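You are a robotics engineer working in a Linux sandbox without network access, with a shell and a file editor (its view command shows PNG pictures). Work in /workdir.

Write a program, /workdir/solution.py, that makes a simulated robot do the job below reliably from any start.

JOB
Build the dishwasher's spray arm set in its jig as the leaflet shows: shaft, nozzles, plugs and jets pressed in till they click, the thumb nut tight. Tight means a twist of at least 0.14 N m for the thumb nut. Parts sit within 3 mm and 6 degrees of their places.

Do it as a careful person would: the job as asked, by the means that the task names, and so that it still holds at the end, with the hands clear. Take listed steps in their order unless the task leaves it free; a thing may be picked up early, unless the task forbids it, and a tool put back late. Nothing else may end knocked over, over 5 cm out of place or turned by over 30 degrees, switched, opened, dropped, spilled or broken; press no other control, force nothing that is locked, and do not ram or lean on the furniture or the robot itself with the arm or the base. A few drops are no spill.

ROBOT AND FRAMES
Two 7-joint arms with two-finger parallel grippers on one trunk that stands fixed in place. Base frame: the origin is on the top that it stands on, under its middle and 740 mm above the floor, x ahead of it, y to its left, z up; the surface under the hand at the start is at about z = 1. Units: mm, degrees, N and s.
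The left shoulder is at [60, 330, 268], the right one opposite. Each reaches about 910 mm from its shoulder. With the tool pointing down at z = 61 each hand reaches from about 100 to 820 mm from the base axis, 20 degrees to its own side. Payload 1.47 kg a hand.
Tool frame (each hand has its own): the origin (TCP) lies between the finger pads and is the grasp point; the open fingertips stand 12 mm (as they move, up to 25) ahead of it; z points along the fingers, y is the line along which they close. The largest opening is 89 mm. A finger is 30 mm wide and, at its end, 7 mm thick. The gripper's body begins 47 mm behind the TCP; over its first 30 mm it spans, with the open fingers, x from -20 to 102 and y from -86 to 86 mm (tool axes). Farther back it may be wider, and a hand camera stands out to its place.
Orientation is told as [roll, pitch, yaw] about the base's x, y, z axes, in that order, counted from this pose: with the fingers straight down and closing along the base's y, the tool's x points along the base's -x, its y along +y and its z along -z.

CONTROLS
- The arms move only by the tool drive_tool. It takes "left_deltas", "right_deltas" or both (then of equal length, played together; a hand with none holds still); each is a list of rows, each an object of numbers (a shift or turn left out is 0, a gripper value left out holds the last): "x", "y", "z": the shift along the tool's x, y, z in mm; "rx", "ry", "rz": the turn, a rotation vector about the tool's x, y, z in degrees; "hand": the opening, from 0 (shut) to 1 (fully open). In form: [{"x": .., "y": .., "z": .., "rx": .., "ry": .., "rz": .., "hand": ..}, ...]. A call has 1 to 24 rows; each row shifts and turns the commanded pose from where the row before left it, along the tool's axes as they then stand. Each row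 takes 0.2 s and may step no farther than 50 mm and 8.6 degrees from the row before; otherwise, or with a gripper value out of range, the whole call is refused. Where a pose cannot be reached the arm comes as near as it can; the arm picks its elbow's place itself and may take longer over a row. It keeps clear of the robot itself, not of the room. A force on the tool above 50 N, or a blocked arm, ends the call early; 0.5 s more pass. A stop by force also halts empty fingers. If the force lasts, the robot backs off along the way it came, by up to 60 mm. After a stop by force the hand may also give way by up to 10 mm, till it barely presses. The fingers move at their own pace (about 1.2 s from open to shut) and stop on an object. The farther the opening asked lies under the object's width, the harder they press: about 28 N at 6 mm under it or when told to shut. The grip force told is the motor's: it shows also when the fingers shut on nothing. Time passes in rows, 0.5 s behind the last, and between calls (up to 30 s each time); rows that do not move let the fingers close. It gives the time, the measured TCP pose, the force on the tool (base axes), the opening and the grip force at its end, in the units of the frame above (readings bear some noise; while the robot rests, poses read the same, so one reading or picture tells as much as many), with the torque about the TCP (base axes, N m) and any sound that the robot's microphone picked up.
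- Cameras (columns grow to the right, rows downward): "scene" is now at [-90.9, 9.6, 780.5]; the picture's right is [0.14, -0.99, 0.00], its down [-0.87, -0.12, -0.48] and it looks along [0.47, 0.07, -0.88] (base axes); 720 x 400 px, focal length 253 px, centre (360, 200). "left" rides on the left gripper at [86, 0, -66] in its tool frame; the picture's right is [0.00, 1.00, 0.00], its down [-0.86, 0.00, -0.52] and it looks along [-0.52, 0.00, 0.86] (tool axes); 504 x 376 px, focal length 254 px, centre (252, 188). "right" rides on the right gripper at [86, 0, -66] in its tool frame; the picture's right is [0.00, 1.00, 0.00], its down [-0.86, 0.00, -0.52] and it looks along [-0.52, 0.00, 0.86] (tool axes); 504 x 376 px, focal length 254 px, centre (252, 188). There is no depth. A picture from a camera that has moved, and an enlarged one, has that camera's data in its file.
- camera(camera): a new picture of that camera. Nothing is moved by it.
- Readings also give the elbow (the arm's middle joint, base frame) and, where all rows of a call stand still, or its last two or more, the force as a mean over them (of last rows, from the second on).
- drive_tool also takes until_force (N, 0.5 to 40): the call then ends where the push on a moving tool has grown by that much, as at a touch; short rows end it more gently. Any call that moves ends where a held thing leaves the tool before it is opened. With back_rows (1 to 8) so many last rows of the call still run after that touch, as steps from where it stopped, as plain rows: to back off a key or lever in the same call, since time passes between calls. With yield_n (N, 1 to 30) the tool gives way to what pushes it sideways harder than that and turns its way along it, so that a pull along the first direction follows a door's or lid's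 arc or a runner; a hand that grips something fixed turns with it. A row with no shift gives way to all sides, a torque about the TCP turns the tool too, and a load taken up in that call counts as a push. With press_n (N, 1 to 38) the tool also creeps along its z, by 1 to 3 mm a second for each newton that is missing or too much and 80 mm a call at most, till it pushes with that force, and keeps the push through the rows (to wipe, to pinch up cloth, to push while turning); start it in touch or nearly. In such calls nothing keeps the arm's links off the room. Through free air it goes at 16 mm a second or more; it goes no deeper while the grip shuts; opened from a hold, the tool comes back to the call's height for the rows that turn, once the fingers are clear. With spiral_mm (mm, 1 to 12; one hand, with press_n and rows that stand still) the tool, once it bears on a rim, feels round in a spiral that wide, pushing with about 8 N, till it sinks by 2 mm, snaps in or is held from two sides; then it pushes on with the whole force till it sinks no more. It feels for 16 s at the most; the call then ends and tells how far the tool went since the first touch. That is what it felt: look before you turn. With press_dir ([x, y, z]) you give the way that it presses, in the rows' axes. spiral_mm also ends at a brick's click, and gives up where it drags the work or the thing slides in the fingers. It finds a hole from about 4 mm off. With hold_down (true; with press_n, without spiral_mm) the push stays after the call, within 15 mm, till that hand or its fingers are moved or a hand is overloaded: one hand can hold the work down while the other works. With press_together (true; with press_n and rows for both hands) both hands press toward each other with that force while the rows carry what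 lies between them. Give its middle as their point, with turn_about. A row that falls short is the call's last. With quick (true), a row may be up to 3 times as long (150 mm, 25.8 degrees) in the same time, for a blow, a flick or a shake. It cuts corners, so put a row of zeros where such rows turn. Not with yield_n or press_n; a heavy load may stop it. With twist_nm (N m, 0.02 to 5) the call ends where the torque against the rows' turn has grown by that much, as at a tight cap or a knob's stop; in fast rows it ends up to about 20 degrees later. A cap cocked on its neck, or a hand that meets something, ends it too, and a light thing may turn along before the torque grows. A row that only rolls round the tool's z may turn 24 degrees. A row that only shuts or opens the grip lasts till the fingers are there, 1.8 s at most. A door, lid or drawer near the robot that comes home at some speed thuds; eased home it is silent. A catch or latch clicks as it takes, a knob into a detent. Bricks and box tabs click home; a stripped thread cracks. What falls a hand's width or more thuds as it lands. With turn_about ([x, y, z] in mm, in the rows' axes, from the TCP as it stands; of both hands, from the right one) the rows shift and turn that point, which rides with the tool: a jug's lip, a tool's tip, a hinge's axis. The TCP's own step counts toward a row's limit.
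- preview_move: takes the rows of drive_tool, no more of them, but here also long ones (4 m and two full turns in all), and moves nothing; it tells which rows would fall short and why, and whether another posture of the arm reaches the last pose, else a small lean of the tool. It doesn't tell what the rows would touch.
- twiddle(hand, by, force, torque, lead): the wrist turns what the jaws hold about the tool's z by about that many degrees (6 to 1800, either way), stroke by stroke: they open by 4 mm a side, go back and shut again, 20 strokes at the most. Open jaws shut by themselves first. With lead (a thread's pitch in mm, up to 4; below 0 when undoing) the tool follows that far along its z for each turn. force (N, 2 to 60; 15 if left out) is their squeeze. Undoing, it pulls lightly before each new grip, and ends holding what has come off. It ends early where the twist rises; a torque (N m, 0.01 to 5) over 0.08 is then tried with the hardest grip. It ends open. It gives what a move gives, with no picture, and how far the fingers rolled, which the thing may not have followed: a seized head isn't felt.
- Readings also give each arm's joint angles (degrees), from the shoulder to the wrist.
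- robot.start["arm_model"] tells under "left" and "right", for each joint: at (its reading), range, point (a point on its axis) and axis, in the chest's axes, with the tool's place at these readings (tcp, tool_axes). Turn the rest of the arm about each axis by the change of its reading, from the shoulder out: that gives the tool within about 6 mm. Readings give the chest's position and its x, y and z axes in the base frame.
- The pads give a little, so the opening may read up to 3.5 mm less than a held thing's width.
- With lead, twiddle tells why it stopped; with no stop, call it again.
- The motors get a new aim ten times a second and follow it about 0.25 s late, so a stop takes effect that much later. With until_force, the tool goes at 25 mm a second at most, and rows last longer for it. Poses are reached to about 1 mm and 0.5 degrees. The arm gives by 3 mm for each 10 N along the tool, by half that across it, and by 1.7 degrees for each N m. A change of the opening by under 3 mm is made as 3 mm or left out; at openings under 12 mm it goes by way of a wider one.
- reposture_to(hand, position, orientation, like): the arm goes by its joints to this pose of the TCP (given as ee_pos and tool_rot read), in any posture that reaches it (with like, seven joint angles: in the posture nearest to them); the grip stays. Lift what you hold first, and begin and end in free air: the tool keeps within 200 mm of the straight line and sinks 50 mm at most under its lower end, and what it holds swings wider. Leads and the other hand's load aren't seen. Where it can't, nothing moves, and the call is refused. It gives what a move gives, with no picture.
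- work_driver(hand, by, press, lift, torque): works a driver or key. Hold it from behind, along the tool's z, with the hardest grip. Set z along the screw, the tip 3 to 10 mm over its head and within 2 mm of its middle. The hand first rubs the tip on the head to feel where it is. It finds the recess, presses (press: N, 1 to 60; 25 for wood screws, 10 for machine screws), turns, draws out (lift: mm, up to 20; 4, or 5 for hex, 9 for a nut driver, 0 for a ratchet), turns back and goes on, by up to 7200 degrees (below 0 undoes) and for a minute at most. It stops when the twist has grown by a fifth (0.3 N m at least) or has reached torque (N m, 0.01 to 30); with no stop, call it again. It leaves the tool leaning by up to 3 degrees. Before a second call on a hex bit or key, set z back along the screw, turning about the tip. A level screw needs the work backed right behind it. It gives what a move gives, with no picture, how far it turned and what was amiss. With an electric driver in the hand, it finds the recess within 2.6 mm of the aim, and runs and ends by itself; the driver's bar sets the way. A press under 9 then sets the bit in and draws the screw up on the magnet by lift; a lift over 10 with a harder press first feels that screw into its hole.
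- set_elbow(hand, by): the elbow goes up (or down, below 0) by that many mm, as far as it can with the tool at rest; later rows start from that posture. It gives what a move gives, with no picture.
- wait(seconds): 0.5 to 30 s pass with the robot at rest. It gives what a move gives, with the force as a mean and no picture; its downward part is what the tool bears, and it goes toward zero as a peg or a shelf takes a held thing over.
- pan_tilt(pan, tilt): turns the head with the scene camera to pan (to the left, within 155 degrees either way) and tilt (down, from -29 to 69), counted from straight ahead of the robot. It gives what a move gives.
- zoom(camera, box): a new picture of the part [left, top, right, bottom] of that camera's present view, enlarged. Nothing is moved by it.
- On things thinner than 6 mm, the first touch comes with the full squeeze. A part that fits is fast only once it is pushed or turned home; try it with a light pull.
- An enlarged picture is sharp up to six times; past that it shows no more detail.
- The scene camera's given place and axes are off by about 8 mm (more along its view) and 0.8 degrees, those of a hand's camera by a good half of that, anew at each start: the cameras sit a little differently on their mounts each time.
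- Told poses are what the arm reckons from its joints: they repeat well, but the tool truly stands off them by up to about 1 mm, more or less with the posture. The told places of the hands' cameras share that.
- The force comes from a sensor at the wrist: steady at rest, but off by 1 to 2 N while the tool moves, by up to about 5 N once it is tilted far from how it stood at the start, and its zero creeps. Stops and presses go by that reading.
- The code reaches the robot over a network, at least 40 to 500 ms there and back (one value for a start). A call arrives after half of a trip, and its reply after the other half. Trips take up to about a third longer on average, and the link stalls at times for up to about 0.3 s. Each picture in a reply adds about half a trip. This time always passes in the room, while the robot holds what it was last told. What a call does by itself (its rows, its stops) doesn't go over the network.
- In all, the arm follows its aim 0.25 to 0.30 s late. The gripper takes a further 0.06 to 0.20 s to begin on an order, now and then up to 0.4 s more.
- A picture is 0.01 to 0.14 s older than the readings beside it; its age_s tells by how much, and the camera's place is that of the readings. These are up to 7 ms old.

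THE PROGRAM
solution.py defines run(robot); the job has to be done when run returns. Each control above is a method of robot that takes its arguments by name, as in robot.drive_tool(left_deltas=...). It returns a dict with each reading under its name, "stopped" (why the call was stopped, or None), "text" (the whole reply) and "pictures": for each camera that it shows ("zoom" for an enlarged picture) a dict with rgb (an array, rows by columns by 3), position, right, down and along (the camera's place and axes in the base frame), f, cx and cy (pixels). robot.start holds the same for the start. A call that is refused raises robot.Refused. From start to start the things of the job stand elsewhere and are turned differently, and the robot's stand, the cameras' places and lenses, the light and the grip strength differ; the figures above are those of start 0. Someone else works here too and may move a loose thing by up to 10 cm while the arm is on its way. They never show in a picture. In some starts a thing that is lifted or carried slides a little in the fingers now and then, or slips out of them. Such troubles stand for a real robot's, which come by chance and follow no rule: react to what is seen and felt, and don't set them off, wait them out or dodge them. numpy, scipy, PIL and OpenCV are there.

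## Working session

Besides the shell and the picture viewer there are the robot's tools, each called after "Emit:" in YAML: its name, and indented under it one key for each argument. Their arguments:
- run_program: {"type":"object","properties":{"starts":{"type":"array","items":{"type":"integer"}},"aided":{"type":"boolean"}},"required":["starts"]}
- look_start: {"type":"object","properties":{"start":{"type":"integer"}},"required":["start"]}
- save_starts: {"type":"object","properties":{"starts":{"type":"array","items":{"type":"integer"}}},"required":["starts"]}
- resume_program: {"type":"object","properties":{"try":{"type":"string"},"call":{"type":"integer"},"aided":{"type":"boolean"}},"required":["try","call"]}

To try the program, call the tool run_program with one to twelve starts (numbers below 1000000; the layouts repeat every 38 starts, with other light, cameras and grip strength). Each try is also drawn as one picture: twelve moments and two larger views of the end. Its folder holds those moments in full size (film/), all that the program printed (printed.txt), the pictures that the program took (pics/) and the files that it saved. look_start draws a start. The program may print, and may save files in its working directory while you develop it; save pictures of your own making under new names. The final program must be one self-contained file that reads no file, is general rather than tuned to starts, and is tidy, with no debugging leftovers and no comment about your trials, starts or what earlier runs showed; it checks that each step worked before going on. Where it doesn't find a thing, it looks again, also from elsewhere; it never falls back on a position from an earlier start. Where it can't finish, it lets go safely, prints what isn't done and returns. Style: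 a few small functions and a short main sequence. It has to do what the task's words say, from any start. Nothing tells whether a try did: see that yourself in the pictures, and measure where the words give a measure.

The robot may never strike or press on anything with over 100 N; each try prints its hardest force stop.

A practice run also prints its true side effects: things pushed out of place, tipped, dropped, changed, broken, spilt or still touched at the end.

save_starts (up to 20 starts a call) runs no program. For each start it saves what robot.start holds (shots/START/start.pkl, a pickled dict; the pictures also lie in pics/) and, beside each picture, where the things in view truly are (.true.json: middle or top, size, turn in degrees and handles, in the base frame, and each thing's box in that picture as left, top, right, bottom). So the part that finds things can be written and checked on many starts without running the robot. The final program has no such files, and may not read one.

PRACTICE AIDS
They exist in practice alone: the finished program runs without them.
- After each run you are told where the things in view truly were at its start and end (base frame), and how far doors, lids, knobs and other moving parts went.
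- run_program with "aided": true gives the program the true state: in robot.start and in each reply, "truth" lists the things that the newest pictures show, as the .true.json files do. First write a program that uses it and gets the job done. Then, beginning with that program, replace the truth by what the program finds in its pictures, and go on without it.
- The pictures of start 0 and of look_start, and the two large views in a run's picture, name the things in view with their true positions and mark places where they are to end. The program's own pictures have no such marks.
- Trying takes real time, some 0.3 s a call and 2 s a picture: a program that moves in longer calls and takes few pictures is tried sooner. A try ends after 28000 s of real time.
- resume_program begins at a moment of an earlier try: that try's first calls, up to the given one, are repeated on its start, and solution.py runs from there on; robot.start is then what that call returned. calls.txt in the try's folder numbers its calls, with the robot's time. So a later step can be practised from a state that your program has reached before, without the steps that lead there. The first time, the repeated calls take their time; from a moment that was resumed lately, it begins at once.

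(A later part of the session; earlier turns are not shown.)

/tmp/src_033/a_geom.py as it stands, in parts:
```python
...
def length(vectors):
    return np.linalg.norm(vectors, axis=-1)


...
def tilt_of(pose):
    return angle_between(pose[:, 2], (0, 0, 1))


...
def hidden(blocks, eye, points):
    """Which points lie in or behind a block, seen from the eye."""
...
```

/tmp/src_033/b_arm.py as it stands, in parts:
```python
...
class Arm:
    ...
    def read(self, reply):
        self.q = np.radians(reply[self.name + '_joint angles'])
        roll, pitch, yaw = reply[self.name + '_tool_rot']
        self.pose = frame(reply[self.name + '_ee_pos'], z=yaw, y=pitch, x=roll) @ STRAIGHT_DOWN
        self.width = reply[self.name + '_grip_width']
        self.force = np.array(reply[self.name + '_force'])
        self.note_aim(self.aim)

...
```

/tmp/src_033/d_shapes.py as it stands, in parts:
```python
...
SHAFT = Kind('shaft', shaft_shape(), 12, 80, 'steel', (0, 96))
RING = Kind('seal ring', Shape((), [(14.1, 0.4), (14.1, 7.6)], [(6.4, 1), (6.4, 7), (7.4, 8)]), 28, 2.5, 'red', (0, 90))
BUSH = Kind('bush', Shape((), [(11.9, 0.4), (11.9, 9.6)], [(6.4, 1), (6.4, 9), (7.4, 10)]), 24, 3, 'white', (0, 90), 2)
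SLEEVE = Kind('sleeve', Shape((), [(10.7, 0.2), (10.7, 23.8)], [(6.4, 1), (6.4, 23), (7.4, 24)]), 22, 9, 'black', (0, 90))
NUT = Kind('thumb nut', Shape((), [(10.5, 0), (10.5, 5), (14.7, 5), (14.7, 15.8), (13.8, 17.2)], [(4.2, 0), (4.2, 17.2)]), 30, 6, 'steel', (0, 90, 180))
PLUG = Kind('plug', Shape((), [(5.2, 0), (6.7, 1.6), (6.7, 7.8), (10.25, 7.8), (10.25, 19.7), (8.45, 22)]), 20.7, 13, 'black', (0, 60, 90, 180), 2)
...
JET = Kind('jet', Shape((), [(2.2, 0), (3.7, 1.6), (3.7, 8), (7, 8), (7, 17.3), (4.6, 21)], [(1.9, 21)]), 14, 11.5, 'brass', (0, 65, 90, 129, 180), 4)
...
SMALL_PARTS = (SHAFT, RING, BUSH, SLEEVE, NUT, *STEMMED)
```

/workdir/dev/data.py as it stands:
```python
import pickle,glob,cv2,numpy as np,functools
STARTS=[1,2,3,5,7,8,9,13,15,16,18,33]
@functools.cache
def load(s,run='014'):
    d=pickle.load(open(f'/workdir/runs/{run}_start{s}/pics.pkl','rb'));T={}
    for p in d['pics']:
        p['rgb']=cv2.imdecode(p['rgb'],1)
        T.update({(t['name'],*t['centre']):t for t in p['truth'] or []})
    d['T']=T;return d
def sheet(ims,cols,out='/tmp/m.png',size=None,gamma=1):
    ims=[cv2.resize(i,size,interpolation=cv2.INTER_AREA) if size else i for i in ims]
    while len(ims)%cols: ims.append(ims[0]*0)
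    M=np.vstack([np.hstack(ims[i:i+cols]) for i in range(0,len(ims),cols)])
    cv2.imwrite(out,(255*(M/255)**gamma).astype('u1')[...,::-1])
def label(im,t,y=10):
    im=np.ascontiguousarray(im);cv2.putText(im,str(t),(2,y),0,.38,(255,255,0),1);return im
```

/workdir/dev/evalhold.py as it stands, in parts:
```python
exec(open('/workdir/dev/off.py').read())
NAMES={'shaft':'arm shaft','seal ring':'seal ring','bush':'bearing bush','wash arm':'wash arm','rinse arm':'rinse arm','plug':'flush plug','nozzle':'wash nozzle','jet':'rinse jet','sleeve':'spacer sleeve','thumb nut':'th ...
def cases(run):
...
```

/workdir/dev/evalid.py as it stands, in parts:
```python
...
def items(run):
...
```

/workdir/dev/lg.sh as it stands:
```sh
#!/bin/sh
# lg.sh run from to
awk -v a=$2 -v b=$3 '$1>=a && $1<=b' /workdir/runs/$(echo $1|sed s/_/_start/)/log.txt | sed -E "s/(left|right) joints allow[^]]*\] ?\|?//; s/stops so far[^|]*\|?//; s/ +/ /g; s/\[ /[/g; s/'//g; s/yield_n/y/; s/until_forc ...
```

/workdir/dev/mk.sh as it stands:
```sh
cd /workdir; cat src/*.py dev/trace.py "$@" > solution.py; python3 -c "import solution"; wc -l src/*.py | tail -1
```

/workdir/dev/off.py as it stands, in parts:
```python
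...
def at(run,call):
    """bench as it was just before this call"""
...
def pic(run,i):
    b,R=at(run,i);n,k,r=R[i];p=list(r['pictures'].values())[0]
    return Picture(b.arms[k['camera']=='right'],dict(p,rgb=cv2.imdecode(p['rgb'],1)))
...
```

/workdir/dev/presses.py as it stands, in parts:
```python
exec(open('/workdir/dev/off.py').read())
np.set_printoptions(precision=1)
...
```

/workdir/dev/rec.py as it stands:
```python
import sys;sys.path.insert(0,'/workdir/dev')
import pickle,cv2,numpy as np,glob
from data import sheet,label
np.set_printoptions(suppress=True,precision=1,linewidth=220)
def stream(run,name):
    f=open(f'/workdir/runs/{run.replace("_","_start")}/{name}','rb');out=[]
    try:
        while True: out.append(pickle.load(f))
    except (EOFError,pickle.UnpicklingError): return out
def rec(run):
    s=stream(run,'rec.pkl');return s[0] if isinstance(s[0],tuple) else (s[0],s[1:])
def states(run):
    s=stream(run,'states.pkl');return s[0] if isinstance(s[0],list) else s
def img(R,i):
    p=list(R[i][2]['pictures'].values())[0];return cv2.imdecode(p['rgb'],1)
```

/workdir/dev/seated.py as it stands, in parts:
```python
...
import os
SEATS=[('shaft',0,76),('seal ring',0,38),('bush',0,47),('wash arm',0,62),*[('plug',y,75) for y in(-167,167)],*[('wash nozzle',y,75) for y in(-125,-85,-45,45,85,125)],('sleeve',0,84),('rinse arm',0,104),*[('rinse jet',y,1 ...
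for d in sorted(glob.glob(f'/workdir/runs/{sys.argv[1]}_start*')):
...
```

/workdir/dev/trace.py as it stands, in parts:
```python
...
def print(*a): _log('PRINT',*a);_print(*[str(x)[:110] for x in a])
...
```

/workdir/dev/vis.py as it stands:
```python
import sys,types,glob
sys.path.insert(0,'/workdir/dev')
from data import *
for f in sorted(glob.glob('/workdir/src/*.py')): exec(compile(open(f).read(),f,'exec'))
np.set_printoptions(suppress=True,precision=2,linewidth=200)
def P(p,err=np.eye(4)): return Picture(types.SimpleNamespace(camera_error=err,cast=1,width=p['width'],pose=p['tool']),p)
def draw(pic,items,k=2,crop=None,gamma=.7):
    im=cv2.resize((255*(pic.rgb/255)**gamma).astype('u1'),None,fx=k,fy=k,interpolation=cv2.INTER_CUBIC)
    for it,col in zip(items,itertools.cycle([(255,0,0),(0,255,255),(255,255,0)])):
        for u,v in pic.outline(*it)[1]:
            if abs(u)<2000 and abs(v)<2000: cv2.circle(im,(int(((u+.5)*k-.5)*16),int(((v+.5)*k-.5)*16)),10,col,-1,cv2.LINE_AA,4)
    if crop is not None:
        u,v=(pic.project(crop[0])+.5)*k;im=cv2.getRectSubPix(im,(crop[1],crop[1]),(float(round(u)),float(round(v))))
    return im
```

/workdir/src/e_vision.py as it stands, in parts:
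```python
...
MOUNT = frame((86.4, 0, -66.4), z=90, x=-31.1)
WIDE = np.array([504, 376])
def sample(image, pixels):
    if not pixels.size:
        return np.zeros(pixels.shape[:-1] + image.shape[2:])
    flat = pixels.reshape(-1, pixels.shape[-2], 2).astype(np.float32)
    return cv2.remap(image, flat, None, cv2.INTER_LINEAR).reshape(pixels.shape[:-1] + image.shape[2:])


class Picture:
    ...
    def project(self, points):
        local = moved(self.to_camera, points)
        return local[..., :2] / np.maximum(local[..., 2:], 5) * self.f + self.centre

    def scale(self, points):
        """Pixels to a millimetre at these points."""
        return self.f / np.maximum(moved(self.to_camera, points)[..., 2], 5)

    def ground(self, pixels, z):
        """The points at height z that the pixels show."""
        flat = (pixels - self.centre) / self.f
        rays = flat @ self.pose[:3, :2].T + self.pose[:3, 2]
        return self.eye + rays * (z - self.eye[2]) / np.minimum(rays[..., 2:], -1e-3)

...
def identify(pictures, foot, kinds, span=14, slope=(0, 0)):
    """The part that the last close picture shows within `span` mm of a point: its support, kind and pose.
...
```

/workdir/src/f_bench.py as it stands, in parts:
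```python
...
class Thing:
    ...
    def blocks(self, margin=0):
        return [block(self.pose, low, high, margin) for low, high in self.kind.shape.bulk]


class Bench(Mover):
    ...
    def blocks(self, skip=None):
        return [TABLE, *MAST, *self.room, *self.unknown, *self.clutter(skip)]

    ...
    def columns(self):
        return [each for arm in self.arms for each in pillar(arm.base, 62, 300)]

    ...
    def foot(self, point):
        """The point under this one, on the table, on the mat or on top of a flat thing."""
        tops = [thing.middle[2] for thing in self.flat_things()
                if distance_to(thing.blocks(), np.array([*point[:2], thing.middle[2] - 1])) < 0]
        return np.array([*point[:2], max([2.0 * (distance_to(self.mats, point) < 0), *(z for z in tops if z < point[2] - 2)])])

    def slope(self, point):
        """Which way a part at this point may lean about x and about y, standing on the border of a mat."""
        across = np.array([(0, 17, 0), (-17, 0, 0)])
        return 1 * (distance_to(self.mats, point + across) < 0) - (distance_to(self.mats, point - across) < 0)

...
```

```bash
cd /workdir && cat > dev/near.sh <<'E'
for r in /workdir/runs/$1_start*; do L=$r/log.txt; echo "${r##*/} cal $(grep -c ' cal ' $L) first $(grep -m1 MOUNT $L | awk '{print $1}') stock $(grep -c STOCK $L) scan $(grep -c ' scan ' $L) search $(grep -c SEARCH $L) refF $(grep -c 'refresh.*False' $L) put $(grep -c PUTDOWN $L) inF $(grep -c 'is_in False' $L) shoveF $(grep -c 'SHOVE False' $L) come $(grep -c COMEDOWN $L) disl $(grep -c DISL $L) ref $(grep -c REFUSED $L) dabs $(grep -o 'dabs [0-9]' $L | cut -c6 | tr -d '\n') tw $(grep -c twidd $L) $(grep twidd $L | tail -1 | grep -o 'torque asked')"; done
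E
sh dev/near.sh "03[23]"; grep twidd runs/033_start70/log.txt | cut -c1-420
```

```text
032_start11 cal 3 first 97 stock 1 scan 21 search 5 refF 0 put 1 inF 0 shoveF 0 come 0 disl 0 ref 0 dabs 111111111111 tw 3 torque asked
032_start14 cal 2 first 70 stock 1 scan 9 search 2 refF 1 put 2 inF 3 shoveF 0 come 2 disl 0 ref 0 dabs 111111111111 tw 3 torque asked
032_start23 cal 2 first 69 stock 1 scan 8 search 0 refF 0 put 2 inF 0 shoveF 0 come 0 disl 0 ref 0 dabs 111111111121 tw 3 torque asked
032_start25 cal 2 first 59 stock 1 scan 9 search 0 refF 0 put 2 inF 0 shoveF 0 come 0 disl 0 ref 0 dabs 111111112111 tw 3 torque asked
032_start26 cal 2 first 63 stock 1 scan 9 search 0 refF 0 put 2 inF 0 shoveF 0 come 0 disl 0 ref 1 dabs 113111111111 tw 3 torque asked
032_start28 cal 2 first 73 stock 1 scan 9 search 0 refF 1 put 3 inF 0 shoveF 0 come 0 disl 0 ref 0 dabs 111211111111 tw 3 torque asked
032_start33 cal 2 first 81 stock 1 scan 9 search 1 refF 0 put 2 inF 0 shoveF 0 come 0 disl 0 ref 0 dabs 111111111111 tw 3 torque asked
032_start36 cal 2 first 85 stock 1 scan 9 search 0 refF 0 put 2 inF 0 shoveF 0 come 0 disl 0 ref 0 dabs 111121111111 tw 3 torque asked
032_start37 cal 2 first 81 stock 6 scan 116 search 80 refF 32 put 6 inF 0 shoveF 0 come 0 disl 0 ref 4 dabs 111111111111 tw 0 
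032_start44 cal 2 first 79 stock 1 scan 9 search 0 refF 0 put 4 inF 1 shoveF 3 come 4 disl 0 ref 0 dabs 111111111111 tw 3 torque asked
032_start51 cal 2 first 62 stock 1 scan 11 search 0 refF 0 put 7 inF 1 shoveF 0 come 1 disl 0 ref 0 dabs 111311111111 tw 3 torque asked
032_start56 cal 2 first 72 stock 1 scan 9 search 0 refF 2 put 6 inF 0 shoveF 2 come 2 disl 0 ref 1 dabs 111111212111 tw 3 torque asked
033_start37 cal 2 first 76 stock 1 scan 8 search 0 refF 0 put 5 inF 0 shoveF 0 come 0 disl 0 ref 0 dabs 111111111112 tw 3 torque asked
033_start40 cal 2 first 77 stock 1 scan 8 search 0 refF 0 put 6 inF 0 shoveF 0 come 0 disl 0 ref 0 dabs 111111111111 tw 3 torque asked
033_start43 cal 2 first 69 stock 1 scan 8 search 0 refF 0 put 4 inF 0 shoveF 0 come 0 disl 0 ref 1 dabs 111111111111 tw 3 torque asked
033_start45 cal 2 first 68 stock 1 scan 9 search 0 refF 0 put 3 inF 0 shoveF 0 come 0 disl 0 ref 1 dabs 1171111111111 tw 3 torque asked
033_start46 cal 2 first 64 stock 1 scan 8 search 0 refF 0 put 6 inF 0 shoveF 0 come 0 disl 0 ref 2 dabs 111111111111 tw 3 torque asked
033_start52 cal 2 first 439 stock 5 scan 111 search 66 refF 1 put 0 inF 2 shoveF 0 come 1 disl 0 ref 0 dabs  tw 0 
033_start53 cal 2 first 86 stock 1 scan 9 search 0 refF 2 put 6 inF 0 shoveF 0 come 0 disl 0 ref 0 dabs 111111111112 tw 3 torque asked
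033_start55 cal 2 first 105 stock 2 scan 31 search 16 refF 0 put 5 inF 2 shoveF 0 come 1 disl 0 ref 0 dabs 111111111111 tw 3 torque asked
033_start62 cal 2 first 64 stock 1 scan 10 search 0 refF 0 put 6 inF 0 shoveF 0 come 0 disl 0 ref 0 dabs 111111111112 tw 3 torque asked
033_start65 cal 2 first 117 stock 1 scan 18 search 0 refF 2 put 4 inF 1 shoveF 0 come 1 disl 0 ref 0 dabs 111111111111 tw 3 torque asked
033_start70 cal 2 first 70 stock 1 scan 8 search 0 refF 0 put 1 inF 0 shoveF 0 come 0 disl 0 ref 0 dabs 111111112111 tw 3 torque asked
033_start89 cal 2 first 66 stock 1 scan 11 search 0 refF 0 put 6 inF 0 shoveF 0 come 0 disl 0 ref 0 dabs 111111111112 tw 3 torque asked
 605 1042.8       twidd l {'by': 1800, 'force': 15, 'torque': 0.22, 'lead': 1.25} [369.5 229.9 158.3] [  0.5   0.  -40.6] F [-1.   0.5  0.8] w 44.4 0 fingers rolled: 1030.0 | strokes: 7
 606 1105.8       twidd l {'by': 1800, 'force': 15, 'torque': 0.22, 'lead': 1.25} [370.  230.1 154.3] [ -0.3   0.1 -41. ] F [-1.2  0.5  0.6] w 44.4 0 fingers rolled: 900.0 | strokes: 6
 607 1141.0       twidd l {'by': 1800, 'force': 15, 'torque': 0.22, 'lead': 1.25} [369.7 230.2 153.5] [  0.2   0.1 145.6] F [-1.4  0.9  0.6] w 44.4 0 fingers rolled: 206.0 | strokes: 4 | stopped: the twist at the wrist rose to the torque asked for
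```

```bash
cd /workdir && for r in 032_start14 032_start44 032_start51 033_start65; do echo == $r; grep -B7 -A7 "is_in False" runs/$r/log.txt | grep "is_in\|COMEDOWN\|until_force': 8\|PRINT" | sed -E 's/ +/ /g; s/\[ /[/g' | cut -c1-110; done; echo; for r in 033_55 033_65; do echo == $r; sh dev/lg.sh $r 0 900 210 | grep "STOCK\|scan.*\]t" | sed -E 's/scan (l|r)[a-z]+ \[[^]]*\] pics [0-9]+/\1/'; done;  grep -B12 -m1 SEARCH runs/033_start55/log.txt | grep MOUNT
```

```text
== 032_start14
 121 254.7 drive l {'yield_n': 2, 'until_force': 8} [369.3 29.9 149.3] [0.3 -1.2 120.2] F [-0.4 -0.2 0.7] w 26
 132 271.4 is_in False 0.25 [-0.4 0.6 -0.1] r[0.1 0. 0. ]
 132 271.4 COMEDOWN
 135 280.8 drive r {'until_force': 8} [369.8 29.9 94. ] [0. 0.2 -89.9] F [-0.9 -0.7 0.5] w 17.6 0 
 139 286.7 is_in True 0.8 [0.6 -0. 0.3] r[-1.2 0.4 0. ]
 158 319.5 PRINT Setback: the bush slipped out of the fingers
 167 334.6 is_in False 0.21 [0.7 0.7 -2.2] r[-0.1 0.2 0. ]
 167 334.6 COMEDOWN
 170 344.3 drive l {'until_force': 8} [371.5 29.2 93.2] [0.1 0.2 -179.7] F [0.5 -0.5 0. ] w 18.0 0 
 179 359.3 is_in False 0.2 [-0.6 0.6 -1.7] r[-0.2 0.1 0. ]
 179 359.3 PRINT Setback: the bush is not in its seat
 196 390.9 drive r {'until_force': 8} [289.5 -87.3 29.8] [0.2 -0.4 179.8] F [-0.8 -0.7 0.2] w 37.6 0 
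== 032_start44
 163 321.9 drive l {'yield_n': 2, 'until_force': 8} [371.2 28.4 147.7] [0.1 -3. 179.9] F [-0.6 0.5 0.1] w 22.9
 172 334.6 is_in False 0.22 [0.6 -0.1 -1.6] r[-0. 0.3 0. ]
 172 334.6 COMEDOWN
 175 341.6 drive l {'until_force': 8} [371.3 30.6 149. ] [0. 0. 179.9] F [-1.3 1.7 1.5] w 17.6 0 stopped in ro
 179 347.4 is_in True 0.88 [0.6 0.1 -0.3] r[0.1 0.1 0. ]
== 032_start51
 105 197.7 drive r {'yield_n': 2, 'until_force': 8} [319.6 30.1 148.1] [-0.1 -0.2 30.2] F [-0.6 -0.3 0.8] w 26
 115 214.1 is_in False 0.14 [0.7 -0.5 -0.8] r[-0.1 0. -0. ]
 115 214.1 COMEDOWN
 118 223.2 drive l {'until_force': 8} [319.9 28.8 93.8] [0.1 0.1 90.1] F [-0.1 0.5 0.6] w 17.7 0 
 122 228.2 is_in True 0.89 [-0. -0.6 1. ] r[0.7 -0.1 0. ]
== 033_start65
 176 417.7 drive r {'yield_n': 2, 'until_force': 8} [369.9 30.5 148.5] [0. 0.8 -119.9] F [-0.5 -0.8 0.2] w 27.
 186 435.0 is_in False 0.26 [0.6 -0.5 -0.4] r[0. -0.1 -0. ]
 186 435.0 COMEDOWN
 189 445.4 drive l {'until_force': 8} [372.1 29.3 93.9] [-0.2 0. 179.9] F [0.1 0.4 -0.1] w 18.0 0 
 193 451.5 is_in True 0.87 [0.5 0.1 0. ] r[-0.5 0.8 0. ]

== 033_55
 7 13.2 STOCK
 21 16.7 l nozzle holder[330 500 18]t0 plug[344 612 11]t0 plug[478 440 13]t0 nozzle[389 332 13]t0 nozzle[462 545 13]t0
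 35 55.2 l wash arm[209 181 22]t0 bush[115 113 5]t1 plug[155 44 11]t60 jet[112 -107 10]t0 jet[153 -105 10]t1 shaft[222 -113 17]t0 jet[414 -166 12]t0
 42 91.6 l jet holder[329 -214 18]t0 seal ring[562 -136 4]t0 jet[471 -202 12]t0 thumb nut[560 -70 9]t1
 51 111.0 l nozzle[511 530 11]t0 nozzle[557 477 11]t0 nozzle[540 594 11]t0
 55 130.8 l rinse arm[437 134 18]t0
 59 143.9 l nozzle[145 406 8]t90
 87 208.9 l bush[535 -200 5]t0
 226 484.8 l wash arm[213 114 22]t0
 558 1091.2 STOCK
 566 1099.7 l sleeve[155 41 12]t3 jet[113 -110 10]t0 jet[154 -107 10]t1 jet[470 -199 12]t0 jet[414 -168 12]t0
 573 1121.7 l plug[304 411 13]t61
 579 1134.6 l thumb nut[559 -69 9]t0
 594 1175.0 r bush[538 -199 5]t1
== 033_65
 5 10.9 STOCK
 19 17.8 l nozzle holder[379 332 18]t0 nozzle[431 413 13]t0 nozzle[562 309 11]t0 nozzle[362 417 13]t0 plug[429 244 13]t180 nozzle[521 193 13]t0 nozzle[209 219 11]t0
 33 53.6 l wash arm[276 23 22]t0 jet holder[380 -369 18]t0 bush[208 -145 5]t4 jet[269 -284 12]t0 jet[323 -276 12]t0 thumb nut[200 57 9]t1 jet[405 -248 12]t0 shaft[146 -210 15]t
 41 96.6 r seal ring[519 -438 6]t0 bush[568 -388 5]t0 jet[442 -437 12]t0
 46 113.5 r plug[126 244 11]t0
 59 151.4 l rinse arm[467 -8 18]t0 nozzle[527 18 13]t0
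 160 376.6 r seal ring[517 -410 4]t4
 521 1093.5 l sleeve[498 -325 14]t0
 499  982.0 MOUNT sleeve (0.0, 0.0, 58.0)
```

```bash
cd /workdir && cat > /tmp/d1.py <<'E'
exec(open('dev/off.py').read())
import os,collections
NAMES={'spacer sleeve':SLEEVE,'flush plug':PLUG,'thumb nut':NUT,'bearing bush':BUSH,'arm shaft':SHAFT,'seal ring':RING,'rinse jet':JET}
cnt=collections.defaultdict(lambda:np.zeros(3,int));ims=[]
for d in sorted(glob.glob('runs/03[23]_start*'))[int(sys.argv[1])::2]:
    run=os.path.basename(d).replace('start','');st,R=rec(run)
    end=min(130,int([l for l in open(d+'/log.txt') if 'MOUNT' in l][0].split()[0]));beg=int([l for l in open(d+'/log.txt') if 'STOCK' in l][0].split()[0])
    T={}
    for _,_,r in R[:end]:
        for t in (r.get('truth') or []) if isinstance(r,dict) else []:
            if t['name'] in NAMES and not any(length(np.subtract(c,t['centre']))<5 for c in T): T[tuple(t['centre'])]=NAMES[t['name']]
    cams=[i for i in range(beg,end) if R[i][0]=='camera']
    for i in cams:
        j=i+1
        while R[j][0]=='zoom': j+=1
        b,_=at(run,i);b2,_=at(run,j);p=pic(run,i)
        for c,k in T.items():
            pt=np.array([*c[:2],12.]);u=p.project(pt)
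            if any(length((t.middle-pt)[:2])<15 for t in b.things if t.kind in SMALL_PARTS): continue
            if (u<25).any() or (u>WIDE-25).any() or sample(cv2.erode(p.clear,np.ones((25,25))),u[None])[0]<1 or hidden(b2.columns()+[x for t in b2.things if t.kind not in SMALL_PARTS for x in t.blocks(8)],p.eye,pt): continue
            z=[m for m in range(i+1,j) if length(np.reshape(R[m][1]['box'],(2,2)).mean(0)-u)<40]
            got=[t for t in b2.things if length((t.middle-pt)[:2])<15 and t.kind is k]
            cnt[k.name]+=(1,bool(z),bool(got))
            if not got:
                s=int(p.scale(pt)*70);ims.append(label(cv2.resize(cv2.getRectSubPix(p.rgb.astype('u1'),(s,s),tuple(map(float,u))),(150,150),interpolation=cv2.INTER_CUBIC),f'{run} {i} {k.name[:4]} {z}'))
print(dict(cnt));pickle.dump(ims,open(f'/tmp/miss{sys.argv[1]}.pkl','wb'))
E
python3 /tmp/d1.py 0 & python3 /tmp/d1.py 1; wait; python3 -c "
import sys;sys.path.insert(0,'dev')
from data import *
I=sum([pickle.load(open(f'/tmp/miss{i}.pkl','rb')) for i in (0,1)],[]);print(len(I));sheet(I[:40],8,gamma=.8)"
```

```text
{'plug': array([18, 18, 18]), 'bush': array([22, 22, 22]), 'jet': array([43, 43, 43]), 'sleeve': array([11, 11, 11]), 'thumb nut': array([12, 12, 12]), 'shaft': array([11, 11, 11]), 'seal ring': array([8, 8, 8])}
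{'plug': array([21, 21, 21]), 'seal ring': array([12, 12, 12]), 'bush': array([23, 22, 22]), 'sleeve': array([11, 11, 10]), 'jet': array([37, 37, 37]), 'shaft': array([12, 12, 11]), 'thumb nut': array([8, 8, 8])}
3
```

View /tmp/m.png

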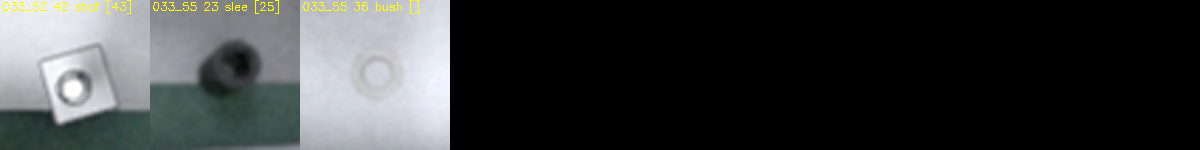

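```bash
cd /workdir && python3 - <<'E'
exec(open('/workdir/dev/off.py').read())
for run,i in (('033_55',25),('032_37',734),('032_37',737),('033_52',475),('032_28',618),('031_17',429)):
    p=pic(run,i);c=p.ground(WIDE/2,10);b,_=at(run,i);s,k,pose=identify([p],b.foot(c),SMALL_PARTS,16,b.slope(c));print(run,round(s,2),k.name,tilt_of(pose).round())
E
sh dev/mk.sh; rm -rf /tmp/src_035; cp -r src /tmp/src_035
```

```text
033_55 0.64 sleeve 8.0
032_37 0.55 thumb nut 10.0
032_37 0.58 thumb nut 11.0
033_52 0.54 seal ring 1.0
032_28 0.57 bush 9.0
031_17 0.66 sleeve 8.0
 1590 total
```

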